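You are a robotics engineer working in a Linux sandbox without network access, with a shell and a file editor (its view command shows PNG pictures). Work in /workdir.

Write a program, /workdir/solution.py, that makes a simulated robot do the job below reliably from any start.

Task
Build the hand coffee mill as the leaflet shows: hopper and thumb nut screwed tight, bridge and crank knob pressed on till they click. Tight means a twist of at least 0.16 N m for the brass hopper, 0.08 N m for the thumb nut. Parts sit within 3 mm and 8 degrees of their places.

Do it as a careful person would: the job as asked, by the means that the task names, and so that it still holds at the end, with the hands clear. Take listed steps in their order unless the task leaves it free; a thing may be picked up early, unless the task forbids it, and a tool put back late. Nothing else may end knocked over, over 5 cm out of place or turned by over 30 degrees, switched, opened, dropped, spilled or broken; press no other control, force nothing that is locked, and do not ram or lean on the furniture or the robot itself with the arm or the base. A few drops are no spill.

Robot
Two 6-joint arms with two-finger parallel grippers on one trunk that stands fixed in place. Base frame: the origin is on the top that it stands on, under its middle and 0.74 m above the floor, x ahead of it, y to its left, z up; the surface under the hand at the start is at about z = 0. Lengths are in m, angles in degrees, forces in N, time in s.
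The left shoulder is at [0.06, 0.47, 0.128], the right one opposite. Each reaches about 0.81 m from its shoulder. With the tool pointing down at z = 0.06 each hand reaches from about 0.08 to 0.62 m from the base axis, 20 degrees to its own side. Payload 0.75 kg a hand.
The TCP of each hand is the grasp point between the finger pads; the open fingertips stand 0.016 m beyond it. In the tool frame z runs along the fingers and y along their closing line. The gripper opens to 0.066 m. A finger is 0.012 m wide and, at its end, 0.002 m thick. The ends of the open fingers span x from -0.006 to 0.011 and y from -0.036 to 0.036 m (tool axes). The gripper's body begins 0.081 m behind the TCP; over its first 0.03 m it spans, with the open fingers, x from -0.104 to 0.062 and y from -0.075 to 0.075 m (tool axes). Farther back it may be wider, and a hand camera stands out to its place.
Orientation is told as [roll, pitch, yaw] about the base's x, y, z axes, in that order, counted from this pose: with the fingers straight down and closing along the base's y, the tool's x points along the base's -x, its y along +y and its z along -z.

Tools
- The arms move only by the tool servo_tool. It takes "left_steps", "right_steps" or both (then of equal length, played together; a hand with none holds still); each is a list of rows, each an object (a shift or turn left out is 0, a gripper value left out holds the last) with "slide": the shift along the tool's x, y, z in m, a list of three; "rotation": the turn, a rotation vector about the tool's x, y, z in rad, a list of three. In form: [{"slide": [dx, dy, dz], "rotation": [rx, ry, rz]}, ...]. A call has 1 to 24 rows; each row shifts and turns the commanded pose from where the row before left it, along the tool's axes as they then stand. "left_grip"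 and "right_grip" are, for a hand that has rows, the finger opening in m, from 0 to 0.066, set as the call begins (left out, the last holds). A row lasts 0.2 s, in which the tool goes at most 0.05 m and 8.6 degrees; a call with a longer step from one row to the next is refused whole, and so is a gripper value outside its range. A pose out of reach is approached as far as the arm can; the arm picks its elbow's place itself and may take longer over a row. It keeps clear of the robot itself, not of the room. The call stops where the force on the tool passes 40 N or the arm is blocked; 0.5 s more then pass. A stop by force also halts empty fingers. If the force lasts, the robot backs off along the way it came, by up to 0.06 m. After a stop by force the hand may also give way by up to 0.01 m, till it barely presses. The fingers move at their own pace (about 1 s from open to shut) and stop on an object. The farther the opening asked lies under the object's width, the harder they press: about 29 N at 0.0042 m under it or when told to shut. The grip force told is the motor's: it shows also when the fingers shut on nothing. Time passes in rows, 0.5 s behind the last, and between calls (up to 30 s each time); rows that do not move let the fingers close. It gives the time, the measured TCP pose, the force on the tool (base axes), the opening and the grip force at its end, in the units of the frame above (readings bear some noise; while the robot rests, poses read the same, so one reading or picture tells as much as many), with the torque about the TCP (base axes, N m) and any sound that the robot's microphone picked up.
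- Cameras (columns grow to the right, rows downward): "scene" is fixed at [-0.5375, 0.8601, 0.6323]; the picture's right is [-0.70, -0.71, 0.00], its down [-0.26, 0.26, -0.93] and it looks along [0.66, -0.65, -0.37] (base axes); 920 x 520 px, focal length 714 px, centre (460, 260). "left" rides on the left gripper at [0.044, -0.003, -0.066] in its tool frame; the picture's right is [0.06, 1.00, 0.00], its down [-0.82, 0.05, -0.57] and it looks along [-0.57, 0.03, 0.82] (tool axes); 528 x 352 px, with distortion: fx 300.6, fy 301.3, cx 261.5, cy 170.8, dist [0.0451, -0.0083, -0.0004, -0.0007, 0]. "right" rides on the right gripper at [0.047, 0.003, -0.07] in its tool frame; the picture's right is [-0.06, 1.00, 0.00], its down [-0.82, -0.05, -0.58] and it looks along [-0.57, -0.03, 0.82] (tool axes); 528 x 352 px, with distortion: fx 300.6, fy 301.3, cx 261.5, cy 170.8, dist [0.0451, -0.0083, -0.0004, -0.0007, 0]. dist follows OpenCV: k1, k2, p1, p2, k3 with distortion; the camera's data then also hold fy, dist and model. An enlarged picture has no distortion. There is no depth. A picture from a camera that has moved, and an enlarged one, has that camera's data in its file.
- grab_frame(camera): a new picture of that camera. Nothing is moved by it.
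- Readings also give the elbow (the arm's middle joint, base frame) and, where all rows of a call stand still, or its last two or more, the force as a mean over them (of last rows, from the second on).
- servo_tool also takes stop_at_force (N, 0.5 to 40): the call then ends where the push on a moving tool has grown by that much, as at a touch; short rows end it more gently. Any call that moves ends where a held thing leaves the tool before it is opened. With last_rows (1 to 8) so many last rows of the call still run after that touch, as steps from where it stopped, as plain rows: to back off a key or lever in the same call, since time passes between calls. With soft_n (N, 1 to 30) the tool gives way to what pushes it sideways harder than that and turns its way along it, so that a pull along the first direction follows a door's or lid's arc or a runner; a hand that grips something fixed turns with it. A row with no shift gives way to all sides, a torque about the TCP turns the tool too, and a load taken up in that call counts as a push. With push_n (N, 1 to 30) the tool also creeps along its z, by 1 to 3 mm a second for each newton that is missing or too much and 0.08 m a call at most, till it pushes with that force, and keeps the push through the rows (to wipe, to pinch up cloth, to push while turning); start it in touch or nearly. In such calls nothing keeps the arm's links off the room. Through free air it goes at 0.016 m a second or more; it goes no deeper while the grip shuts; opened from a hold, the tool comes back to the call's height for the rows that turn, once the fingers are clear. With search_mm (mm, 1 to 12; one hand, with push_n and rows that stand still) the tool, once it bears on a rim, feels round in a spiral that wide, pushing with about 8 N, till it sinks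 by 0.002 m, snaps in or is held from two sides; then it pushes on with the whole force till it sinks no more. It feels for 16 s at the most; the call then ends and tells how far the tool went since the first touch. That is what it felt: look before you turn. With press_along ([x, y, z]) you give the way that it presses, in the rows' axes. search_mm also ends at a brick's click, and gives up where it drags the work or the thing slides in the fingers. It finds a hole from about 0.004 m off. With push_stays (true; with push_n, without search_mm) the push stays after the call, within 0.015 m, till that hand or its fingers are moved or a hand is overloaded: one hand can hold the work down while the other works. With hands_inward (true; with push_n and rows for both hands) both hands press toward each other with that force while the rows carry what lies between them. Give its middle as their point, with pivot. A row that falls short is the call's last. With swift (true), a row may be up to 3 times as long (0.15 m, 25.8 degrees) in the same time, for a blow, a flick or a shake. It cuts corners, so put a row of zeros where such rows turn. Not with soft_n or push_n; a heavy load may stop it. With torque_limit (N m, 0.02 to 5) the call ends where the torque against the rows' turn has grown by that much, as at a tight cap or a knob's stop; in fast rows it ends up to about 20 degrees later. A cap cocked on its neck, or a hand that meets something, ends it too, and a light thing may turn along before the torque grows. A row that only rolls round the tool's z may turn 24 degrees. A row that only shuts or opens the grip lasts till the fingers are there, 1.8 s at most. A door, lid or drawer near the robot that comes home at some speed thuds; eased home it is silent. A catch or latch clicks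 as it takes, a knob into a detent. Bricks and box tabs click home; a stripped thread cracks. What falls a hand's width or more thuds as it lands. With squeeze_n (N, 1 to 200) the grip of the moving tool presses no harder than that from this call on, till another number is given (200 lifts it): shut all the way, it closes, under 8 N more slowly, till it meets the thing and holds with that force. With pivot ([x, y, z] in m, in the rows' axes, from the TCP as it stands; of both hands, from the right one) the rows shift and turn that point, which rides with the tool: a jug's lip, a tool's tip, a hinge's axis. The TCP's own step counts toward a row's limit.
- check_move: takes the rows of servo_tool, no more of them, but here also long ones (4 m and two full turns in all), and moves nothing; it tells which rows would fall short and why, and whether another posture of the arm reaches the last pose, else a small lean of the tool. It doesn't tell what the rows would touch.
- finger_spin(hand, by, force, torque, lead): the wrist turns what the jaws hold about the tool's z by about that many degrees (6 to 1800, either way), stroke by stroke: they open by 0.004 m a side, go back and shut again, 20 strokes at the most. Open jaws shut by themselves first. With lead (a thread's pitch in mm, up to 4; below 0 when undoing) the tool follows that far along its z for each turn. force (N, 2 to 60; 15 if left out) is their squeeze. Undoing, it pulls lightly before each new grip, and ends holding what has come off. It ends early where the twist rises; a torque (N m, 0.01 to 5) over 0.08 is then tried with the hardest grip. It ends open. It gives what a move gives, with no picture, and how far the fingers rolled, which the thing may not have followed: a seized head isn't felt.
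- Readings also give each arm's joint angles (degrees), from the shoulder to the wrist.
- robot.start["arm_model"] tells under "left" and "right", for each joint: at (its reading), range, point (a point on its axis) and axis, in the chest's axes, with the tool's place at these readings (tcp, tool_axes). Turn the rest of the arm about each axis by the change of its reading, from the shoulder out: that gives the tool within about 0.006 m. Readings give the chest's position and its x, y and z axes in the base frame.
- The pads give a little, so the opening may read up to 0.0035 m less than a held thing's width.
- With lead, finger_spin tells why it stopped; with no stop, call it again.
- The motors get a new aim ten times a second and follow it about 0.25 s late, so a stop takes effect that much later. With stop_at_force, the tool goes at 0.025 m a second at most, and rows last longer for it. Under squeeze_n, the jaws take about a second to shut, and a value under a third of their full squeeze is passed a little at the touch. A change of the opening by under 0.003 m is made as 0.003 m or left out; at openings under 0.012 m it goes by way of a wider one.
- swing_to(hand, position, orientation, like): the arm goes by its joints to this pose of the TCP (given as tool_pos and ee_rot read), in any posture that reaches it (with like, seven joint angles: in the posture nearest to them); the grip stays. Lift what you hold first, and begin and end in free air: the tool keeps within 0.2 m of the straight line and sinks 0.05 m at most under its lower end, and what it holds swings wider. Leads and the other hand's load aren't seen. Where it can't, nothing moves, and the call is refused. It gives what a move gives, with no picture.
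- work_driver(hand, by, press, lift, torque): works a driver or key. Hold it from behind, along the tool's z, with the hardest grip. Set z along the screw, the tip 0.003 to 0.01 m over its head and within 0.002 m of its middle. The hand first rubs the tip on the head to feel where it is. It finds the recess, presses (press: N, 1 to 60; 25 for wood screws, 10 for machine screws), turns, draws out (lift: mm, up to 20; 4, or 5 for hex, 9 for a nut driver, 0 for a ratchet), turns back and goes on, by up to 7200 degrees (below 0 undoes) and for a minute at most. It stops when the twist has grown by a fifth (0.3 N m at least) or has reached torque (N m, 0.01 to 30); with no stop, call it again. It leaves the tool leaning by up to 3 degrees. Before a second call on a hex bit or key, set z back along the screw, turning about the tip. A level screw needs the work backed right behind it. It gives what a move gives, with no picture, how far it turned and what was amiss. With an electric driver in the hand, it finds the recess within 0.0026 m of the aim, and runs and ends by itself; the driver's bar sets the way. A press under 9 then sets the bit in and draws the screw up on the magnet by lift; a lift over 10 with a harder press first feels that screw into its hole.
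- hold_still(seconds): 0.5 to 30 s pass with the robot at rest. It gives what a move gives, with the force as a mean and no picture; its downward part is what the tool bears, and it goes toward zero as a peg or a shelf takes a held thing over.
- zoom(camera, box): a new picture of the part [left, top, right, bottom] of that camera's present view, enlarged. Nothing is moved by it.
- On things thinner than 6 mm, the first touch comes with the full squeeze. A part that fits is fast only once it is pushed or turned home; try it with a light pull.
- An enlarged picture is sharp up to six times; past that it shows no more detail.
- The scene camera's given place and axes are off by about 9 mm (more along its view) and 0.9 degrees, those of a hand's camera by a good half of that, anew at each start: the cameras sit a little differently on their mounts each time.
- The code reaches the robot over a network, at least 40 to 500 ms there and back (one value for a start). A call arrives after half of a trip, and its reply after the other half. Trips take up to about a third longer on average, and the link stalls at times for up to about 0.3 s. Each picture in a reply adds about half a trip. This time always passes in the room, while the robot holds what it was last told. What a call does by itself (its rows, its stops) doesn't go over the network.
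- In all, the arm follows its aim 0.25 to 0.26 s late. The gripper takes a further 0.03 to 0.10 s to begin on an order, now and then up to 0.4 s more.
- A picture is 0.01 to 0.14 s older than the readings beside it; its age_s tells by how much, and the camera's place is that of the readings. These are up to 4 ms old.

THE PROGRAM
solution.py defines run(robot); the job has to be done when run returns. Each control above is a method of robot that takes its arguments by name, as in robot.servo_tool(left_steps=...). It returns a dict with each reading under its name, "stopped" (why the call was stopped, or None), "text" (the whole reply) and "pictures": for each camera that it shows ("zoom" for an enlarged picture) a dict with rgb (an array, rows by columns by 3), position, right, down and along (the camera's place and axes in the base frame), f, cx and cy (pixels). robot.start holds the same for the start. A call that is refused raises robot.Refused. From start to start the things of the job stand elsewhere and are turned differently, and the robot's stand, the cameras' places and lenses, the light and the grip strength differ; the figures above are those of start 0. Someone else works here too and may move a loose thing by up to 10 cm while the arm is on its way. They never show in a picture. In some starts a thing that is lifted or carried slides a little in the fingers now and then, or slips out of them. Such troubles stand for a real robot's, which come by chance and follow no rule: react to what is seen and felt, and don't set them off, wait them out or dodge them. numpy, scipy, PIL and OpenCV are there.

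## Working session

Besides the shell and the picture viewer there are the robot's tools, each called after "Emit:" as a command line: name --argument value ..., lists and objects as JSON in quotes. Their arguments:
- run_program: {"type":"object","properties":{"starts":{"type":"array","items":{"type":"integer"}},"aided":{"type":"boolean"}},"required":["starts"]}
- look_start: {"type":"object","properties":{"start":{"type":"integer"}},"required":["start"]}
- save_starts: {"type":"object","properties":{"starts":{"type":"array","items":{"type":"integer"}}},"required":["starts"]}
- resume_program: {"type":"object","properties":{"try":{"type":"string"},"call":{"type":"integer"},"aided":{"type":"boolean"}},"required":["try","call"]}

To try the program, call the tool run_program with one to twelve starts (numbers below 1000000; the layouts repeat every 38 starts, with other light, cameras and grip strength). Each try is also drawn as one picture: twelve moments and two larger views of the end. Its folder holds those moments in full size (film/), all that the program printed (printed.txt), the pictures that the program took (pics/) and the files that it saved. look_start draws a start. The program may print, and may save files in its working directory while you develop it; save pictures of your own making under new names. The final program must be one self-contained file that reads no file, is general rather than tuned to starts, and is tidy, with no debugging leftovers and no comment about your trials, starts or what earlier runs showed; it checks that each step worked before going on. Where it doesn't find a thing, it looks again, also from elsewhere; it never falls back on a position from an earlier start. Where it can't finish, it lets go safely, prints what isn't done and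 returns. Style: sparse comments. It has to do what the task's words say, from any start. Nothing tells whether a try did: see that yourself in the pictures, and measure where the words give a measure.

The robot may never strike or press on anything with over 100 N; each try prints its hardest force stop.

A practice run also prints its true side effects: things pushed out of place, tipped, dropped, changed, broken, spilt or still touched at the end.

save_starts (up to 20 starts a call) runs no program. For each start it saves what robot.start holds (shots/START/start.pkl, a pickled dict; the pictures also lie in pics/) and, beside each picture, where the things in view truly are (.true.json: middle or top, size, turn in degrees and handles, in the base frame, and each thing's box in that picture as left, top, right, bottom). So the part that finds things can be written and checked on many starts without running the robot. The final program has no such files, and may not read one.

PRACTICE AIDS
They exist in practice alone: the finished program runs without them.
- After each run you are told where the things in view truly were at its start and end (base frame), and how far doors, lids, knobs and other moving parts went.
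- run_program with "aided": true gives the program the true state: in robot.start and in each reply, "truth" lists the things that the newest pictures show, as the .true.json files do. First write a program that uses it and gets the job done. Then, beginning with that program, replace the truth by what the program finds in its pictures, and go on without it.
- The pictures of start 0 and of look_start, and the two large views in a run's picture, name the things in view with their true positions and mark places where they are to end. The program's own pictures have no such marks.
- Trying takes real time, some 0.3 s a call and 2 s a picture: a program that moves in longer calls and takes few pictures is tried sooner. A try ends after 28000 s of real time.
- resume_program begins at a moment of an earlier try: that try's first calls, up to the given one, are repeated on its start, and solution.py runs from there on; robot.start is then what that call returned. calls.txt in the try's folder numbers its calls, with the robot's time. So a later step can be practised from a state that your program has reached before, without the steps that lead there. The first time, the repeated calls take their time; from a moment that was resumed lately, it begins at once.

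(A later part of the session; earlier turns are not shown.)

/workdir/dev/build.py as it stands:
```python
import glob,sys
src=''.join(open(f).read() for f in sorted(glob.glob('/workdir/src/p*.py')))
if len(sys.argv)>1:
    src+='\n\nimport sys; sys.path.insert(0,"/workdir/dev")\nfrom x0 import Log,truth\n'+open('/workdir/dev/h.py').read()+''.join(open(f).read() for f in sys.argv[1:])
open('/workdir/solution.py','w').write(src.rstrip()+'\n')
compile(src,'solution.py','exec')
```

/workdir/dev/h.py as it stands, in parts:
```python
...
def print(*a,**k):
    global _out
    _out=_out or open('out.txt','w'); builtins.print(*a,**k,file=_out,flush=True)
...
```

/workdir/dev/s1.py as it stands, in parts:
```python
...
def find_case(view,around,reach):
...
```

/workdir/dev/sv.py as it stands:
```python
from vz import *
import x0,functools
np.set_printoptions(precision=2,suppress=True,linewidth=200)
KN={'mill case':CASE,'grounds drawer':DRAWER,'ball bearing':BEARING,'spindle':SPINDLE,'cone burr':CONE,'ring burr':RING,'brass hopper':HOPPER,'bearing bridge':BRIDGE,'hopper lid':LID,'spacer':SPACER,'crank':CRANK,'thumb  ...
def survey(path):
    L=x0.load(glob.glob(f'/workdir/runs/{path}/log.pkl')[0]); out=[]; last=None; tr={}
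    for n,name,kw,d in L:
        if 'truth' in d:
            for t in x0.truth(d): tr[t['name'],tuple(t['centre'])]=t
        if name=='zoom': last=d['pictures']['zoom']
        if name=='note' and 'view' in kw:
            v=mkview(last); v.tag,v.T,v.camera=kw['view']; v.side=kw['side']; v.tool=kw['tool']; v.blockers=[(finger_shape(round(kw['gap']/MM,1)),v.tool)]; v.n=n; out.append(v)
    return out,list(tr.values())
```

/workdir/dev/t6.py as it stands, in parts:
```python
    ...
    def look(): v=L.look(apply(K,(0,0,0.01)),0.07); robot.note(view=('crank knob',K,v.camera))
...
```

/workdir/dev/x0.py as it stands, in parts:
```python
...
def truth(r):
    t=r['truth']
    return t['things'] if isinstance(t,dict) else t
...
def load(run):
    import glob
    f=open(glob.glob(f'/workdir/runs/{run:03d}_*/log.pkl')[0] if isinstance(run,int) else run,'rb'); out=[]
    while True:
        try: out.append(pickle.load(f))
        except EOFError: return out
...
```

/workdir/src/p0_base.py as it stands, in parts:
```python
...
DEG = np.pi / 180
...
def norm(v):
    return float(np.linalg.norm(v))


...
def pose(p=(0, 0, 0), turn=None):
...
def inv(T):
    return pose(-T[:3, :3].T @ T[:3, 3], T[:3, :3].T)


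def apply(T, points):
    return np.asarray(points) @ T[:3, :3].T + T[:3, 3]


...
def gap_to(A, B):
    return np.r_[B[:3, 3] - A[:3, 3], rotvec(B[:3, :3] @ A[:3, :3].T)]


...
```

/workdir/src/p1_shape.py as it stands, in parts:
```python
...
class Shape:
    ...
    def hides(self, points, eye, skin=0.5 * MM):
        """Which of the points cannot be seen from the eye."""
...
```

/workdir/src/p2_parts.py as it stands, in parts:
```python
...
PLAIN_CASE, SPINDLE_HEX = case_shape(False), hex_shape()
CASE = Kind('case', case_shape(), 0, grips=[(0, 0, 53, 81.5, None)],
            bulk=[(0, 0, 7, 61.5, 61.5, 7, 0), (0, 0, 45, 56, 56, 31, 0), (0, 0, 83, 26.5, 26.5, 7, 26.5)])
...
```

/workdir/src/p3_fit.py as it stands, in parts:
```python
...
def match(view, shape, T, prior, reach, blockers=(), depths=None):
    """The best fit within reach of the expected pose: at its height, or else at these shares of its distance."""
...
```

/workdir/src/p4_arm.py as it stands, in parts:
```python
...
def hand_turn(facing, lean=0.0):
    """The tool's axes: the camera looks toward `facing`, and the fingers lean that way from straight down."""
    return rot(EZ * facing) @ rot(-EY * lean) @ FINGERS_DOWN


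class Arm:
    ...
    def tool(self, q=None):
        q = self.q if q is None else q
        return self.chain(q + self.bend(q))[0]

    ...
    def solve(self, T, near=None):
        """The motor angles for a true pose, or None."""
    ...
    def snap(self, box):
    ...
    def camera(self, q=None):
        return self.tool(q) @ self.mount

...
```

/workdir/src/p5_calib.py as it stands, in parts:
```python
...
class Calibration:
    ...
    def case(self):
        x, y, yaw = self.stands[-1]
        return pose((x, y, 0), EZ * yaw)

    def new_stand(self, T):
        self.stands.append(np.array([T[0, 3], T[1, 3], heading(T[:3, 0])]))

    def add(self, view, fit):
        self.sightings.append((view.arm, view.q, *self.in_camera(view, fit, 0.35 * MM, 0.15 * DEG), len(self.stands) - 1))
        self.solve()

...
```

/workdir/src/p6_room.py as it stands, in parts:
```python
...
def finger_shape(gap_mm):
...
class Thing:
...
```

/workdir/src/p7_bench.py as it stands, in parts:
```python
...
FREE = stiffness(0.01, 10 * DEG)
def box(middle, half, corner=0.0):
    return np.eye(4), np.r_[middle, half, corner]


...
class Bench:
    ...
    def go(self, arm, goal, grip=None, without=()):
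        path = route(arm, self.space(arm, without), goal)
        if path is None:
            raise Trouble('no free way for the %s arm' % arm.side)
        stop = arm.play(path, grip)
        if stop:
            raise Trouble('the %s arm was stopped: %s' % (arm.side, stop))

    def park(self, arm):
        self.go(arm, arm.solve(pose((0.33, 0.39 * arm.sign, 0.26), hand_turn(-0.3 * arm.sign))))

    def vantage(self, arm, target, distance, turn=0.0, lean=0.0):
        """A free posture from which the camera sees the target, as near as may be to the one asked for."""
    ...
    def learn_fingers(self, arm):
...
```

```bash
cd /workdir; for f in dev/t1.py dev/t2.py dev/t3.py dev/t4.py dev/t5.py; do echo "#### $f"; cat $f; done; ls; ls runs | tail -20; ls shots | head -50; du -sh runs
```

```text
#### dev/t1.py
import pickle
np.set_printoptions(precision=2,suppress=True,linewidth=200)
def swing(arm,T):
    q1=arm.solve(T)
    if arm.room(q1)<0: print('no',T[:3,3]); return False
    q0=arm.q; a=arm.tool(); path=[]
    n=max(norm(T[:3,3]-a[:3,3])/0.04,abs(q1-q0).max()/(7*DEG),norm(gap_to(a,T)[3:])/(7*DEG))
    for s in arm.timing(n):
        q=q0+s*(q1-q0); X=arm.tool(q); X[2,3]=max(X[2,3],a[2,3]+s*(T[2,3]-a[2,3])); qq=arm.solve(X,q); path.append(q if qq is None else qq)
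    st=arm.play(path)
    if st: print('STOP',st)
    return True
def run(robot):
    robot=Log(robot)
    T=truth(robot.start); names={}
    for t in T: names.setdefault(t['name'],t)
    t=names['mill case']; Tc=pose(np.array(t['centre'])*[1,1,0],EZ*t['yaw']*DEG)
    arms=[Arm(robot,'left'),Arm(robot,'right')]; cal=Calibration(arms); cal.new_stand(Tc)
    park=lambda a:swing(a,pose((0.27,0.36*a.sign,0.25),hand_turn(-a.sign*0.5)))
    park(arms[1]); keep=[]
    for arm in arms:
        for facing,lean,dist in [(60,10,.26),(5,10,.25),(-30,25,.25),(110,5,.24),(170,-10,.25),(60,35,.27),(60,-10,.2),(30,0,.18)]:
            P=arm.pose_to_see(Tc[:3,3]+EZ*0.06,-arm.sign*facing*DEG,lean*DEG,dist)
            if not swing(arm,P): continue
            m0=gap_to(arm.tool(),P)
            v=arm.look(Tc[:3,3]+EZ*0.05,0.17); E=inv(arm.camera())@cal.case
            fs=[refine([v],CASE,T1,stiffness(0.02,0.1),spreads=(12,10,8,6,5,4,3,2,1.5,1.2)) for sc,T1 in slide_search(v,CASE,E,70)]
            f=max(fs,key=lambda f:f.score); g=gap_to(E,f.T); cal.add(v,f)
            print(arm.side,facing,lean,'miss',m0[:3]/MM,'score',round(f.score,2),'innov',g[:3]/MM,g[3:]/DEG)
        print(arm.errors[:6]/DEG,arm.errors[6:9]/MM,arm.errors[9:]/DEG,cal.stands,arm.drift.T/DEG)
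        rng=np.random.default_rng(0)
        for i in range(10):
            P=pose(np.array([0.19,0,0.2])+rng.uniform(-.02,.02,3),hand_turn(-arm.sign*70*DEG+rng.uniform(-.3,.3)))
            if i==0: swing(arm,P)
            else: arm.move(P)
            ms=[arm.miss(P)]
            for k in range(5):
                if ms[-1]<0.3*MM: break
                ms.append(arm.settle(P,0.3*MM,1))
            P2=shifted(P,-0.02*EZ); arm.move(P2,0.03); g=gap_to(arm.tool(),P2)
            print(np.array(ms)/MM,'down',g[:3]/MM,g[3:]/DEG,arm.force)
        print(arm.drift.T/DEG)
        swing(arm,pose((0.15,0.2*arm.sign,0.22),hand_turn(-arm.sign*0.5)))
        for g in (0.066,0.05,0.035,0.02,0.066):
            arm.grip(g); v=arm.snap([110,20,418,225]); keep.append(('fingers',arm.side,robot.n,arm.gap,arm.mount))
        for n in (['ball bearing','cone burr','ring burr','brass hopper','grounds drawer','spindle'] if arm.sign>0 else ['hopper lid','spacer','crank','bearing bridge','thumb nut','crank knob']):
            t=names[n]; c=np.array(t['centre']); f0=heading(c-arm.shoulder)
            for df,lean in [(0,-20),(0,10),(50,30),(-60,0),(-20,38)]:
                d=0.19 if max(t['size'])>0.05 else 0.16
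                if n=='spindle':
                    c=np.array(t['centre'])+EZ*(0.05 if df in(0,50) else -0.0); d=0.14 if df in (0,50) else 0.24; lean=max(lean,15)+(10 if df==0 and lean>0 else 0)
                P=arm.pose_to_see(c,f0+df*DEG,lean*DEG,d+(0.03 if lean>20 else 0))
                if not swing(arm,pose(np.r_[P[:2,3],0.2],P[:3,:3])): continue
                try: arm.move(P)
                except Trouble: continue
                v=arm.look(c,(max(t['size']) if n!='spindle' or d>0.2 else 0.03)*1.15+0.012); keep.append((n,arm.side,robot.n,arm.gap,arm.camera()))
                arm.move(pose(np.r_[P[:2,3],0.2],P[:3,:3]),0.2)
        park(arm)
    pickle.dump(keep,open('keep.pkl','wb'))
#### dev/t2.py

import pickle
np.set_printoptions(precision=2,suppress=True,linewidth=200)
def swing(arm,T):
    q1=arm.solve(T)
    if arm.room(q1)<0: print('no',T[:3,3]); return False
    q0=arm.q; a=arm.tool(); path=[]
    n=max(norm(T[:3,3]-a[:3,3])/0.04,abs(q1-q0).max()/(7*DEG),norm(gap_to(a,T)[3:])/(7*DEG))
    for s in arm.timing(n):
        q=q0+s*(q1-q0); X=arm.tool(q); X[2,3]=max(X[2,3],a[2,3]+s*(T[2,3]-a[2,3])); qq=arm.solve(X,q); path.append(q if qq is None else qq)
    st=arm.play(path)
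    if st: print('STOP',st)
    return True
def run(robot):
    robot=Log(robot)
    arms=[Arm(robot,'left'),Arm(robot,'right')]
    swing(arms[1],pose((0.3,-0.3,0.25),hand_turn(0.5)))
    a=arms[0]
    swing(a,pose((0.2,0,0.2),hand_turn(-70*DEG)))
    c=a.invert(a.aim,a.q); c0=c.copy(); q0=a.q.copy(); print(q0/DEG,(q0-c0)/DEG)
    def show(tag): print(tag,'cmd',(c-c0)/DEG,'q',(a.q-q0)/DEG,a.force,a.reply['time'])
    for j in (1,2,4,0,3,5):
        for d,n in ((0.2,8),(-0.2,12),(0.2,4)):
            for k in range(n):
                c[j]+=d*DEG; a.send([c]); show('ramp')
            a.read(robot.hold_still(seconds=2)); show('hold')
        for d in (1.5,-1.5):
            c[j]+=d*DEG; a.send([c]); show('step')
            for s in (0.5,2,8):
                a.read(robot.hold_still(seconds=s)); show('hold')
#### dev/t3.py
def run(robot):
    robot=Log(robot); b=Bench(robot); from_truth(b,robot)
    for arm in b.arms: b.learn_fingers(arm)
    b.park(b.right)
    for arm in b.arms:
        for k,(turn,lean,d) in enumerate([(0,10,.26),(55,10,.25),(-50,5,.24),(90,25,.25),(0,35,.27)]):
            b.sight_case(arm,turn*DEG*arm.sign,lean*DEG,d,k==0)
        print(arm.errors[:6]/DEG,arm.errors[6:9]/MM,arm.errors[9:]/DEG)
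        b.park(arm)
    checkpoint(b,'cal')
    arm=b.right; case=b.case
    turn=wrap(90*DEG-heading(case.T[:3,0]))
    def usable(held): return 0 if arm.room(arm.solve(pose(SITE,EZ*90*DEG)@inv(held)))>0.1 else np.inf
    over,on,opening,G=b.plan_grips(arm,case,usable); print(on/DEG,G)
    b.go(arm,over,opening); fz(arm,'over')
    arm.settle(shifted(case.T@G,EZ*0.02),0.8*MM); arm.move(case.T@G,0.04); arm.settle(case.T@G,0.6*MM); fz(arm,'on')
    held=inv(arm.tool())@case.T
    arm.grip(0); fz(arm,'shut'); arm.read(robot.hold_still(seconds=0.5)); fz(arm,'shut'); tell(b,'mill case')
    X=arm.tool()
    for z in (3,6,10,15,20,25):
        arm.move(shifted(X,EZ*z*MM),0.03,learn=False); fz(arm,f'lift {z}'); tell(b,'mill case')
    arm.move(pose(SITE+EZ*0.025,EZ*90*DEG)@inv(held),0.06,learn=False); fz(arm,'site'); tell(b,'mill case')
    arm.move(pose(SITE,EZ*90*DEG)@inv(held),0.03,learn=False); fz(arm,'down'); tell(b,'mill case')
    arm.grip(OPEN); arm.move(shifted(arm.tool(),EZ*0.04),0.05); tell(b,'mill case')
    case.T=pose(SITE,EZ*90*DEG); b.calibration.new_stand(case.T)
    for arm in b.arms[::-1]:
        for k,(turn,lean,d) in enumerate([(0,5,.2),(60,0,.2),(-60,0,.2),(0,0,.26)]):
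            b.sight_case(arm,turn*DEG*arm.sign,lean*DEG,d,k==0)
        print(arm.errors[:6]/DEG,arm.errors[6:9]/MM,arm.errors[9:]/DEG,b.calibration.stands)
        b.park(arm)
    checkpoint(b,'site')
#### dev/t4.py
def run(robot):
    robot=Log(robot); b=Bench(robot); from_truth(b,robot)
    for arm in b.arms: b.learn_fingers(arm)
    b.park(b.right)
    for arm in b.arms:
        for k,(turn,lean,d) in enumerate([(0,10,.26),(55,10,.25),(-50,5,.24),(90,25,.25),(0,35,.27)]):
            b.sight_case(arm,turn*DEG*arm.sign,lean*DEG,d,k==0)
        print(arm.errors[:6]/DEG,arm.errors[6:9]/MM,arm.errors[9:]/DEG)
        b.park(arm)
    arm=b.right; case=b.case; goal=pose(SITE,EZ*90*DEG)
    def usable(held): return 0 if arm.room(arm.solve(goal@inv(held)))>0.1 else np.inf
    over,on,opening,G=b.plan_grips(arm,case,usable)
    b.go(arm,over,opening)
    arm.settle(shifted(case.T@G,EZ*0.02),0.8*MM); arm.move(case.T@G,0.04); arm.settle(case.T@G,0.6*MM); fz(arm,'on')
    held=inv(arm.tool())@case.T
    arm.grip(0); fz(arm,'shut')
    for k in range(3):
        g=gap_to(arm.tool()@held,goal); print('left to go',g/np.r_[[MM]*3,[DEG]*3])
        arm.move(goal@inv(held),0.06,force=EZ*5+3*unit(g[:3]*(1,1,0))); fz(arm,'drag'); tell(b,'mill case')
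    arm.play([arm.q],learn=False); fz(arm,'relax')
    case.T=arm.tool()@held; case.T=pose(case.T[:3,3]*(1,1,0),EZ*heading(case.T[:3,0]))
    arm.grip(OPEN); arm.move(shifted(arm.tool(),EZ*0.04),0.05); tell(b,'mill case')
    b.calibration.new_stand(case.T)
    for arm in b.arms[::-1]:
        for k,(turn,lean,d) in enumerate([(0,5,.2),(60,0,.2),(-60,0,.2),(0,0,.26)]):
            b.sight_case(arm,turn*DEG*arm.sign,lean*DEG,d,k==0)
        print(arm.errors[:6]/DEG,arm.errors[6:9]/MM,arm.errors[9:]/DEG,b.calibration.stands)
        b.park(arm)
    checkpoint(b,'site')
    arm=b.left; th=[t for t in b.loose if t.kind is DRAWER][0]
    seat=lambda out,up=0:b.case.T@pose((0,-0.007-out,0.014+up))
    b.take(arm,th,lambda held:b.plan_put(arm,held,seat(0.1),EZ*0.02,[0])[0]+(0 if held[0,1]<0 else 20))
    tell(b,'grounds drawer')
    b.go(arm,arm.solve(seat(0.11,0.012)@inv(arm.held.T)))
    b.see_case(arm); b.see_held(arm)
    print(arm.settle(seat(0.095,0.001)@inv(arm.held.T),0.4*MM)); b.see_case(arm); b.see_held(arm)
    print(arm.settle(seat(0.095,0.001)@inv(arm.held.T),0.4*MM)); fz(arm,'front');tell(b,'grounds drawer','mill case')
    checkpoint(b,'drawer')
    for out in (0.085,0.07,0.045):
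        arm.move(seat(out,0.001)@inv(arm.held.T),0.03,learn=False); print(out,gap_to(seat(0),arm.tool()@arm.held.T)/np.r_[[MM]*3,[DEG]*3]); fz(arm); tell(b,'grounds drawer','mill case')
    arm.look(b.case.middle,0.2)
    arm.grip(OPEN); arm.held=None; arm.move(shifted(arm.tool(),EZ*0.05)); tell(b,'grounds drawer','mill case')
    P=lambda out,z:seat(out)@pose((0,-0.064-0.013,z+0.016),hand_turn(90*DEG))
    arm.move(P(0.06,0.06),grip=0.0); arm.move(P(0.06,0.012))
    for out in (0.03,0.01,0,-0.005,-0.01,-0.02):
        arm.move(P(out,0.012),0.03,learn=False); print(out); fz(arm); tell(b,'grounds drawer','mill case'); arm.look(b.case.middle,0.2)
    arm.move(P(0.03,0.012)); arm.move(P(0.03,0.1),grip=OPEN)
    b.built.append(Thing(DRAWER,pose((0,-0.007,0.014))))
    checkpoint(b,'drawer_done')
#### dev/t5.py
def run(robot):
    robot=Log(robot); b=restore(robot,13,'site'); drawer(b)
    put(b,b.left,BEARING,'ball bearing',0.080,0)
    put(b,b.left,SPINDLE,'spindle',0.084,steps=(0.079,0.07))
    put(b,b.left,CONE,'cone burr',0.189,0.007,steps=(0.18,0.168,0.14))
    put(b,b.left,RING,'ring burr',0.189,steps=(0.15,0.11,0.093,0.087))
dev
pics
runs
shots
solution.py
src
start0
tab.py
029_start14
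030_start14
031_start14
032_start14
033_start14
034_start14
035_start14
036_start14
037_start0
037_start20
037_start5
037_start9
038_start0
038_start20
038_start24
038_start27
038_start33
038_start34
038_start5
038_start9
0
1
10
11
12
13
14
15
16
17
18
19
2
20
21
22
23
24
25
26
27
28
29
3
30
31
32
33
34
35
36
37
4
5
6
7
8
9
816M	runs
```

```bash
cd /workdir; cat tab.py; cat dev/x0.py; cat dev/mont.py; cat dev/a30.py dev/a31.py; python3 - <<'E'
import json,glob
for f in sorted(glob.glob('shots/0/pics/*.true.json'))[:1]:
    print(f); print(json.dumps(json.load(open(f)))[:1500])
E
```

```text
import json,collections,sys
rows=collections.defaultdict(list)
for s in range(38):
    d=json.load(open(f'shots/{s}/pics/000_scene.true.json'))
    seen={}
    for c in ['scene','left','right']:
        for t in json.load(open(f'shots/{s}/pics/000_{c}.true.json'))['things']:
            seen[(t['name'],tuple(t['centre']))]=t
    for t in seen.values():
        rows[t['name']].append((s,t))
for n,l in rows.items():
    if len(sys.argv)>1 and n not in sys.argv[1:]: continue
    print(n,len(l))
    print('; '.join(f"{s}:{t['centre'][0]*1000:.0f},{t['centre'][1]*1000:.0f},{t['centre'][2]*1000:.0f} y{t['yaw']:.0f} t{t['tilt']}" for s,t in l))
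    print(collections.Counter(tuple(t['size']) for s,t in l), set(k for s,t in l for k in t))
import numpy as np, cv2, time, os, pickle
from scipy.spatial.transform import Rotation as Rot
R0=np.diag([-1.,1.,-1.])
def rot_of(rpy): return Rot.from_euler('xyz',rpy,degrees=True).as_matrix()@R0
def rpy_of(R): return Rot.from_matrix(R@R0).as_euler('xyz',degrees=True)
def save(n,p): cv2.imwrite(n+'.png',p['rgb'][:,:,::-1])
CAM={'left':np.array([0.044,-0.003,-0.066]),'right':np.array([0.047,0.003,-0.07])}
def unit(v): v=np.array(v,float); return v/np.linalg.norm(v)
def view_pose(hand,P,dist,yaw,pitch):
    R=rot_of([0,pitch,yaw])
    al=R@unit([-0.57,0.03 if hand=='left' else -0.03,0.82])
    c=np.array(P)-al*dist
    return c-R@CAM[hand],R
def proj(p,P):
    d=np.array(P)-p['position']; z=d@p['along']
    return np.array([p['cx']+p['f']*(d@p['right'])/z,p['cy']+p['f']*(d@p['down'])/z]),z
def truth(r):
    t=r['truth']
    return t['things'] if isinstance(t,dict) else t
class Log:
    def __init__(s,robot):
        s.r=robot; s.start=robot.start; s.Refused=robot.Refused; s.f=open('log.pkl','wb'); s.n=0
        s.put('start',{},robot.start)
    def put(s,name,kw,r):
        d={k:v for k,v in r.items() if k not in('pictures','scene','left','right')}
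        d['pictures']={}
        for c,p in r.get('pictures',{}).items():
            q={k:v for k,v in p.items() if k!='rgb'}
            q['jpg']=cv2.imencode('.jpg',p['rgb'][:,:,::-1],[1,96,cv2.IMWRITE_JPEG_SAMPLING_FACTOR,cv2.IMWRITE_JPEG_SAMPLING_FACTOR_444])[1].tobytes()
            d['pictures'][c]=q
        pickle.dump((s.n,name,kw,d),s.f); s.f.flush()
    def note(s,**kw): s.put('note',kw,{})
    def __getattr__(s,name):
        fn=getattr(s.r,name)
        def call(**kw):
            s.n+=1
            r=fn(**kw); s.put(name,kw,r); return r
        return call
def load(run):
    import glob
    f=open(glob.glob(f'/workdir/runs/{run:03d}_*/log.pkl')[0] if isinstance(run,int) else run,'rb'); out=[]
    while True:
        try: out.append(pickle.load(f))
        except EOFError: return out
def rgb(p): return cv2.imdecode(np.frombuffer(p['jpg'],np.uint8),1)[:,:,::-1]
class Kin:
    def __init__(s,start,hand):
        m=start['arm_model'][hand]; k=[0,1,3,4,5,6]
        s.q0=np.radians(np.array(m['at'])[k]); s.pt=np.array(m['point'])[k]+[0,0,0.128]; s.ax=np.array([unit(m['axis'][i]) for i in k])
        s.p=np.array(m['tcp'])+[0,0,0.128]; R=np.array(m['tool_axes']).T; u,_,v=np.linalg.svd(R); s.R=u@v
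    def fk(s,q,jac=False):
        R=np.eye(3); t=np.zeros(3); A=[];P=[]
        for a,p,d in zip(s.ax,s.pt,q-s.q0):
            A.append(R@a); P.append(R@p+t)
            Rj=Rot.from_rotvec(a*d).as_matrix(); t=t+R@(p-Rj@p); R=R@Rj
        p=R@s.p+t
        if jac:
            A=np.array(A); return p,R@s.R,np.vstack([np.cross(A,p-np.array(P)).T,A.T])
        return p,R@s.R
    def ik(s,p,R,q):
        q=q.copy()
        for i in range(20):
            p1,R1,J=s.fk(q,True); e=np.r_[p-p1,Rot.from_matrix(R@R1.T).as_rotvec()]
            q+=np.linalg.solve(J.T@J+1e-9*np.eye(6),J.T@e)
            if abs(e).max()<1e-8: break
        return q
def qof(r,h): return np.radians(np.array(r[h+'_joint angles'])[[0,1,3,4,5,6]])
import cv2,numpy as np,sys,glob
def mont(files,out='/tmp/a.png',cols=3,w=528,flip=False,label=True):
    ims=[]
    for f in files:
        im=cv2.imread(f) if isinstance(f,str) else f
        if im is None: continue
        if flip: im=im[::-1,::-1]
        h=int(w*2/3)
        s=min(w/im.shape[1],h/im.shape[0]); im=cv2.resize(im,None,fx=s,fy=s,interpolation=cv2.INTER_AREA if s<1 else cv2.INTER_LINEAR)
        c=np.zeros((h,w,3),np.uint8); c[:min(h,im.shape[0]),:min(w,im.shape[1])]=im[:h,:w]
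        if label and isinstance(f,str): cv2.putText(c,f.split('/')[-1][:-4],(3,13),0,0.45,(0,255,255),1)
        ims.append(c)
    while len(ims)%cols: ims.append(np.zeros_like(ims[0]))
    cv2.imwrite(out,np.vstack([np.hstack(ims[i:i+cols]) for i in range(0,len(ims),cols)]))
if __name__=='__main__':
    import argparse
    a=argparse.ArgumentParser(); a.add_argument('f',nargs='+'); a.add_argument('-o',default='/tmp/a.png'); a.add_argument('-c',type=int,default=3); a.add_argument('-w',type=int,default=528); a.add_argument('-r',action='store_true')
    a=a.parse_args(); mont(a.f,a.o,a.c,a.w,a.r)
from sv import *
vs,tr=survey(sys.argv[1]); side=sys.argv[2]
ims=[draw(v,[],s=0.6,gain=1.3) for v in vs if v.tag=='tile' and v.side==side]
mont(ims,cols=6,w=316)
from sv import *
rows=[]
for p in sorted(glob.glob('/workdir/runs/038_*')):
    vs,tr=survey(os.path.basename(p)); row=[]
    for name in list(KN)+['ball bearing']:
        ts=[t for t in tr if t['name']==name]; t=ts[-1 if len(row)==len(KN) else 0]; c=np.array(t['centre']); best=None
        for v in vs:
            if v.tag!=('sight' if name=='mill case' else 'tile'): continue
            px=v.pixels(c); r=0.62*max(t['size'])*v.f/norm(c-v.eye)+6
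            pts=c+np.array([[0,0,0],[1,0,0],[-1,0,0],[0,1,0],[0,-1,0]])*max(t['size'])/2
            hid=v.blockers[0][0].hides(apply(inv(v.tool),pts),apply(inv(v.tool),v.eye)).sum()+(~v.inside(v.pixels(pts))).sum()
            k=hid+norm(c-v.eye)
            if best is None or k<best[0]: best=k,v,px,r
        k,v,px,r=best; s=65/r
        im=cv2.warpAffine(v.rgb[:,:,::-1].copy(),np.array([[s,0,65-s*px[0]],[0,s,65-s*px[1]]]),(130,130),flags=cv2.INTER_CUBIC)
        cv2.putText(im,f"{t['tilt']}",(2,12),0,0.4,(0,255,255),1); row.append(im)
    rows.append(np.hstack(row)); print(p[-8:],end=' ')
cv2.imwrite('/tmp/a.png',np.vstack(rows))
shots/0/pics/000_left.true.json
{"time_s": 0.0, "things": [{"name": "mill case", "centre": [0.451, -0.039, 0.045], "size": [0.124, 0.124, 0.09], "yaw": 0.0, "tilt": 0, "foot_top_z": [0.0, 0.09], "box": [-15, 79, 110, 213]}, {"name": "grounds drawer", "centre": [0.138, 0.158, 0.02], "size": [0.056, 0.109, 0.04], "yaw": 17.0, "tilt": 0, "foot_top_z": [0.0, 0.04]}, {"name": "ball bearing", "centre": [0.28, 0.37, 0.013], "size": [0.022, 0.021, 0.008], "yaw": 20.0, "tilt": 0, "foot_top_z": [0.009, 0.017], "box": [449, -6, 480, 24]}, {"name": "spindle", "centre": [0.445, 0.345, 0.074], "size": [0.014, 0.014, 0.129], "yaw": -90.0, "tilt": 0, "foot_top_z": [0.01, 0.139]}, {"name": "cone burr", "centre": [0.337, 0.302, 0.019], "size": [0.028, 0.027, 0.02], "yaw": -173.0, "tilt": 0, "foot_top_z": [0.009, 0.029], "box": [355, 52, 387, 83]}, {"name": "ring burr", "centre": [0.513, 0.279, 0.019], "size": [0.046, 0.046, 0.026], "yaw": 57.0, "tilt": 17, "foot_top_z": [-0.003, 0.04], "box": [297, 181, 333, 214]}, {"name": "hopper lid", "centre": [0.302, -0.317, 0.015], "size": [0.06, 0.06, 0.011], "yaw": 101.0, "tilt": 0, "foot_top_z": [0.009, 0.02]}, {"name":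 "spacer", "centre": [0.116, -0.31, 0.004], "size": [0.018, 0.017, 0.008], "yaw": -56.0, "tilt": 0, "foot_top_z": [0.0, 0.008]}, {"name": "crank", "centre": [0.362, -0.243, 0.024], "size": [0.095, 0.021, 0.026], "yaw": 169.0, "tilt": 29, "foot_top_z": [0.007, 0.042]}, {"name": "brass hopper", "centre": [0.462, 0.177, 0.04], "size": [0.06, 0.06, 0.062], "yaw": -147.0, 
```

View /workdir/start0/pics/000_scene.png

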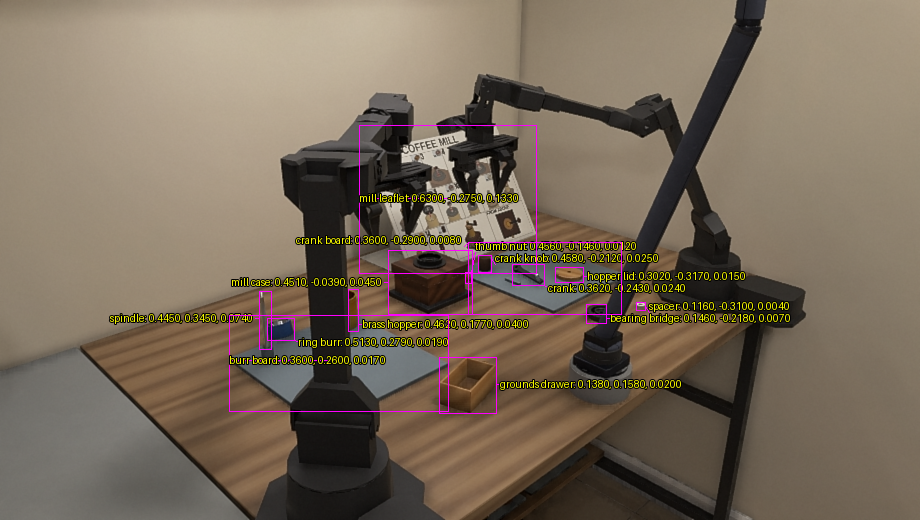

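```bash
cd /workdir/dev; python3 a30.py 038_start33 left; cd ..; python3 - <<'E'
import json,collections,numpy as np
rows=collections.defaultdict(list)
for s in range(38):
    seen={}
    for c in ['scene','left','right']:
        for t in json.load(open(f'shots/{s}/pics/000_{c}.true.json'))['things']:
            seen[(t['name'],tuple(t['centre']))]=t
    for t in seen.values(): rows[t['name']].append((s,t))
for n,l in rows.items():
    c=np.array([t['centre'] for s,t in l])*1000
    print(n,len(l),'x',c[:,0].min(),c[:,0].max(),'y',c[:,1].min(),c[:,1].max(),'tilted:',' '.join(f"L{s}:{t['tilt']}" for s,t in l if t['tilt']>2))
E
```

```text
mill case 38 x 279.0 451.0 y -68.0 17.0 tilted: 
grounds drawer 38 x 95.0 304.0 y 116.0 399.0 tilted: L6:9 L7:11 L8:11 L10:7 L15:6 L18:15 L20:9 L21:6 L25:5 L29:9 L31:5 L33:9 L36:9
ball bearing 74 x 12.0 305.0 y 119.0 402.0 tilted: L1:51 L1:40 L3:46 L5:43 L17:32 L18:35 L21:34 L22:46 L31:47 L33:90
spindle 35 x 381.0 506.0 y 301.0 392.0 tilted: 
cone burr 36 x 319.0 531.0 y 132.0 391.0 tilted: L6:30 L16:31 L17:22 L22:33
ring burr 37 x 263.0 514.0 y 116.0 402.0 tilted: L0:17 L2:19 L8:16 L12:18 L17:16 L18:17 L21:14 L23:17 L24:22 L25:20 L37:17
hopper lid 37 x 9.0 306.0 y -403.0 -149.0 tilted: L4:13 L5:17 L6:13 L28:17
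spacer 37 x 69.0 306.0 y -434.0 -158.0 tilted: L27:90 L33:37
crank 38 x 290.0 483.0 y -429.0 -140.0 tilted: L0:29 L1:4 L4:5 L6:6 L7:5 L8:10 L11:22 L13:9 L15:11 L16:7 L20:90 L30:10 L31:11 L35:9
brass hopper 38 x 334.0 518.0 y 110.0 396.0 tilted: L3:14 L4:17 L5:11 L7:10 L10:17 L17:11 L18:14 L23:14 L26:13 L30:17 L35:14 L36:14 L37:16
bearing bridge 38 x 55.0 300.0 y -413.0 -152.0 tilted: L2:3 L10:13 L16:18 L17:16 L18:20 L27:15 L29:16 L33:17
thumb nut 38 x 257.0 517.0 y -437.0 -146.0 tilted: L0:90 L6:90 L24:41 L34:90
crank knob 38 x 305.0 499.0 y -449.0 -136.0 tilted: L5:90 L9:90 L32:90
burr board 36 x 308.0 409.0 y 216.0 305.0 tilted: 
crank board 38 x 305.0 373.0 y -338.0 -256.0 tilted: 
mill leaflet 11 x 573.0 630.0 y -338.0 -240.0 tilted: 
```

View /tmp/a.png

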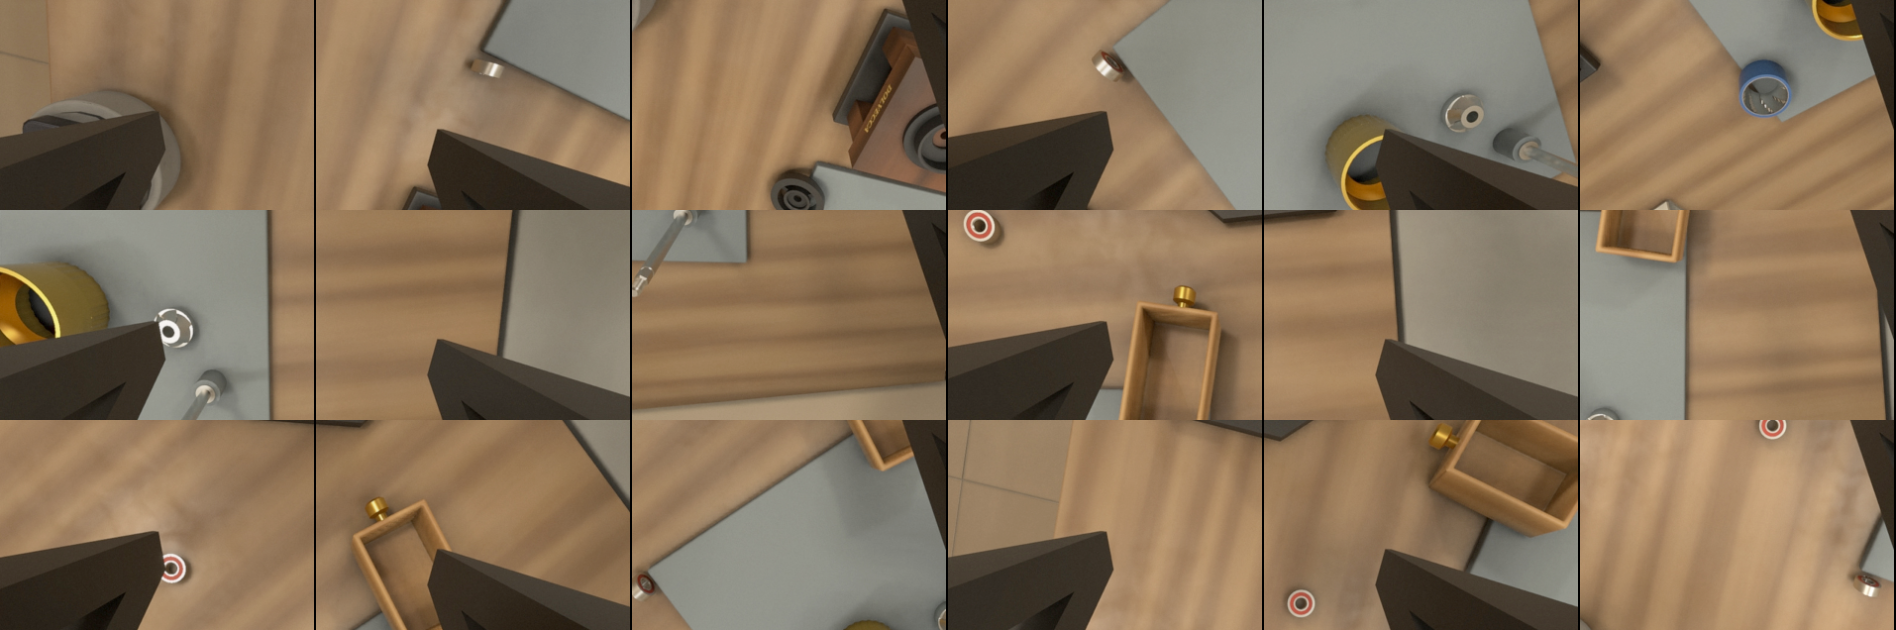

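```bash
cd /workdir/dev; cat > a32.py <<'E'
from sv import *
import pickle,types
st=pickle.load(open('/workdir/shots/33/start.pkl','rb'))
b=Bench(types.SimpleNamespace(start=st))
b.boards=[box((0.3,0,0),(0.7,0.7,0.145)),box((0.82,0,0),(0.3,0.7,0.28))]
for a in b.arms: a.q=a.solve(pose((0.33,0.39*a.sign,0.26),hand_turn(-0.3*a.sign)))
out=[]
for arm in b.arms:
    xs,ys=np.meshgrid(np.arange(-0.02,0.58,0.004),np.arange(0.04,0.5,0.004)*arm.sign); P=np.c_[xs.ravel(),ys.ravel(),np.zeros(xs.size)]
    cnt=np.zeros(len(P))
    for x,y in [(0.07,0.3),(0.07,0.18),(0.2,0.15),(0.2,0.27),(0.2,0.39),(0.33,0.39),(0.33,0.27),(0.33,0.15),(0.46,0.15),(0.46,0.27),(0.46,0.39)]:
        t=np.array([x,y*arm.sign,0.02]); r=norm((t-arm.shoulder)[:2])
        q=b.vantage(arm,t,0.31,0,np.interp(r,[0.15,0.5],[-38,-10])*DEG); C=arm.camera(q); T=arm.tool(q)
        print(arm.side,x,y,C[:3,3],np.arccos(-C[2,2])/DEG,q/DEG)
        f,c,full=arm.lens; ok=np.ones(len(P),bool)
        for d in ((0.03,0,0),(-0.03,0,0),(0,0.03,0),(0,-0.03,0),(0,0,0.06)):
            l=apply(inv(C),P+d); px=l[:,:2]/l[:,2:]*f+c
            ok&=(abs(px-c)<(141,94)).all(1)&~finger_shape(66).hides(apply(inv(T),P+d),apply(inv(T),C[:3,3]))
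        cnt+=ok
    im=cv2.applyColorMap(np.clip(cnt*50,0,255).astype(np.uint8).reshape(xs.shape),cv2.COLORMAP_JET); im=cv2.resize(im,None,fx=3,fy=3,interpolation=0)
    cv2.rectangle(im,(int(.03/.004*3),int(.07/.004*3)),(int(.55/.004*3),int(.41/.004*3)),(255,255,255)); out.append(im)
cv2.imwrite('/tmp/a.png',np.hstack(out))
E
python3 a32.py
```

```text
left 0.07 0.3 [0.06 0.29 0.33] 2.3761927331867416 [ 88.   -12.47 107.76   0.97 121.13   1.58]
left 0.07 0.18 [0.06 0.28 0.31] 18.375303994619102 [ 89.5  -15.81 107.39   0.44 105.25   1.49]
left 0.2 0.15 [0.16 0.21 0.32] 13.154168154185452 [ 67.47   2.35  87.85   0.44 111.9    1.14]
left 0.2 0.27 [0.18 0.28 0.33] 5.004518942796199 [ 56.25  -6.35  99.43   0.72 117.42   1.36]
left 0.2 0.39 [0.2  0.38 0.33] 2.8311033397942036 [ 31.14 -13.22 108.77   1.   121.56   1.61]
left 0.33 0.39 [0.29 0.39 0.33] 7.856351358267127 [ 17.7   -3.26  95.27   0.61 115.48   1.27]
left 0.33 0.27 [0.27 0.3  0.32] 12.113082108551653 [ 37.64   1.25  89.3    0.47 112.61   1.16]
left 0.33 0.15 [0.26 0.22 0.31] 18.665470996474724 [ 50.86   8.27  80.15   0.3  108.11   1.02]
left 0.46 0.15 [0.35 0.22 0.3 ] 25.136869440904885 [ 39.58  18.36  66.65   0.16 105.03   0.89]
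left 0.46 0.27 [0.36 0.31 0.31] 20.94122891375166 [ 27.56  10.8   76.91   0.25 106.55   0.98]
left 0.46 0.39 [0.32 0.41 0.29] 27.77617919384517 [12.57 -6.04 99.07  0.16 94.36  1.2 ]
right 0.07 0.3 [ 0.06 -0.29  0.33] 2.3524138555430087 [ 88.31 -12.49 107.82   1.14 121.06   1.86]
right 0.07 0.18 [ 0.06 -0.28  0.31] 18.401798238909183 [ 89.77 -15.82 107.45   0.52 105.18   1.75]
right 0.2 0.15 [ 0.16 -0.21  0.32] 13.168149961552098 [ 67.66   2.32  87.94   0.52 111.83   1.34]
right 0.2 0.27 [ 0.18 -0.28  0.33] 5.008934023793457 [ 56.5   -6.39  99.52   0.84 117.37   1.61]
right 0.2 0.39 [ 0.2  -0.38  0.33] 2.826145426128634 [ 31.44 -13.26 108.88   1.18 121.52   1.9 ]
right 0.33 0.39 [ 0.29 -0.39  0.33] 7.845234721727313 [ 17.9   -3.31  95.39   0.72 115.43   1.5 ]
right 0.33 0.27 [ 0.27 -0.3   0.32] 12.111091130725557 [ 37.84   1.2   89.41   0.56 112.55   1.37]
right 0.33 0.15 [ 0.26 -0.22  0.31] 18.67089065659554 [ 51.03   8.24  80.26   0.36 108.05   1.21]
right 0.46 0.15 [ 0.35 -0.22  0.3 ] 25.15268036068495 [ 39.72  18.29  66.82   0.19 104.93   1.05]
right 0.46 0.27 [ 0.36 -0.31  0.31] 20.93547356466295 [ 27.71  10.75  77.04   0.3  106.49   1.16]
right 0.46 0.39 [ 0.32 -0.41  0.29] 27.765047151190874 [12.76 -6.07 99.17  0.19 94.33  1.42]
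```

View /tmp/a.png

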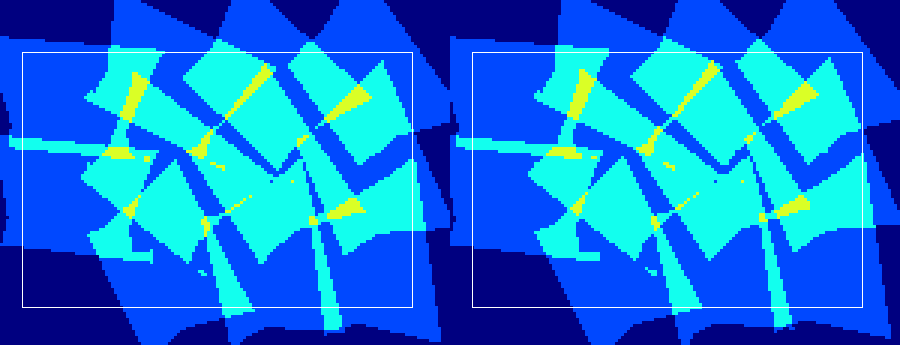

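```bash
cd /workdir; cat > dev/s2.py <<'E'
def run(robot):
    import time
    robot=Log(robot); b=Bench(robot); t0=time.time()
    b.boards=[box((0.3,0,0),(0.7,0.7,0.145)),box((0.82,0,0),(0.3,0.7,0.28))]
    def note(tag,v,T=None): robot.note(view=(tag,T,v.camera),q=v.q,side=v.arm.side,gap=v.arm.gap,tool=v.tool)
    for arm in b.arms: b.learn_fingers(arm)
    print(b.left.snap([150,0,378,352]).size)
    b.park(b.right)
    for arm in b.arms:
        mid=np.array([0.36,0,0.045]) if b.case is None else b.case.middle
        b.go(arm,b.vantage(arm,mid,0.34)); v=arm.look(); fit=find_case(v,mid,0.15 if b.case is None else 0.06); note('first',v,fit.T)
        if b.case is None: b.calibration.new_stand(fit.T)
        b.calibration.add(v,fit); b.case=Thing(CASE,b.calibration.case)
        for turn,lean,d in [(0,15,.28),(55,10,.27),(-50,5,.27),(90,20,.28),(0,-15,.25)]:
            b.go(arm,b.vantage(arm,b.case.middle,d,turn*DEG*arm.sign,lean*DEG)); v=arm.look(b.case.middle,0.2)
            fit=match(v,PLAIN_CASE,b.case.T,FREE,0.03,depths=(0.93,1,1.07)); note('sight',v,fit.T)
            print('case',arm.side,round(fit.score,2),gap_to(b.case.T,fit.T)/U)
            if fit.score>0.5: b.calibration.add(v,fit); b.case.T=b.calibration.case
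        for x,y in [(0.07,0.3),(0.07,0.18),(0.2,0.15),(0.2,0.27),(0.2,0.39),(0.33,0.39),(0.33,0.27),(0.33,0.15),(0.46,0.15),(0.46,0.27),(0.46,0.39)]:
            t=np.array([x,y*arm.sign,0.02]); r=norm((t-arm.shoulder)[:2])
            b.go(arm,b.vantage(arm,t,0.31,0,np.interp(r,[0.15,0.5],[-38,-10])*DEG)); note('tile',arm.snap((112,71,412,271)))
        if arm.sign<0:
            b.go(arm,b.vantage(arm,np.array([0.53,-0.28,0.05]),0.36,0,10*DEG)); note('leaflet',arm.look())
        b.park(arm)
    robot.note(errors=[a.errors for a in b.arms],stands=b.calibration.stands)
    tr={}
    for n,name,kw,d in __import__('x0').load('log.pkl'):
        if 'truth' in d:
            for t in truth(d): tr[t['name'],tuple(t['centre'])]=t
    b.boards=[box((0.3,0,0),(0.7,0.7,0.065)),box((0.62,-0.3,0),(0.1,0.3,0.28)),box((0.45,0.35,0),(0.08,0.06,0.14))]
    for t in tr.values():
        if t['name'] in KN and t['tilt']>=28:
            c=np.array(t['centre']); arm=b.left if c[1]>0 else b.right
            for turn,lean in ((0,-15),(-100,15),(-45,20),(10,20),(65,20),(120,15),(180,0)):
                try: b.go(arm,b.vantage(arm,c,0.19,turn*DEG*arm.sign,lean*DEG))
                except Trouble as e: print(e); continue
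                note('close '+t['name'],arm.look(c,max(t['size'])*1.3+0.02))
    print('time',time.time()-t0)
E
python3 dev/build.py dev/s1.py dev/s2.py
```

```text
(no output)
```

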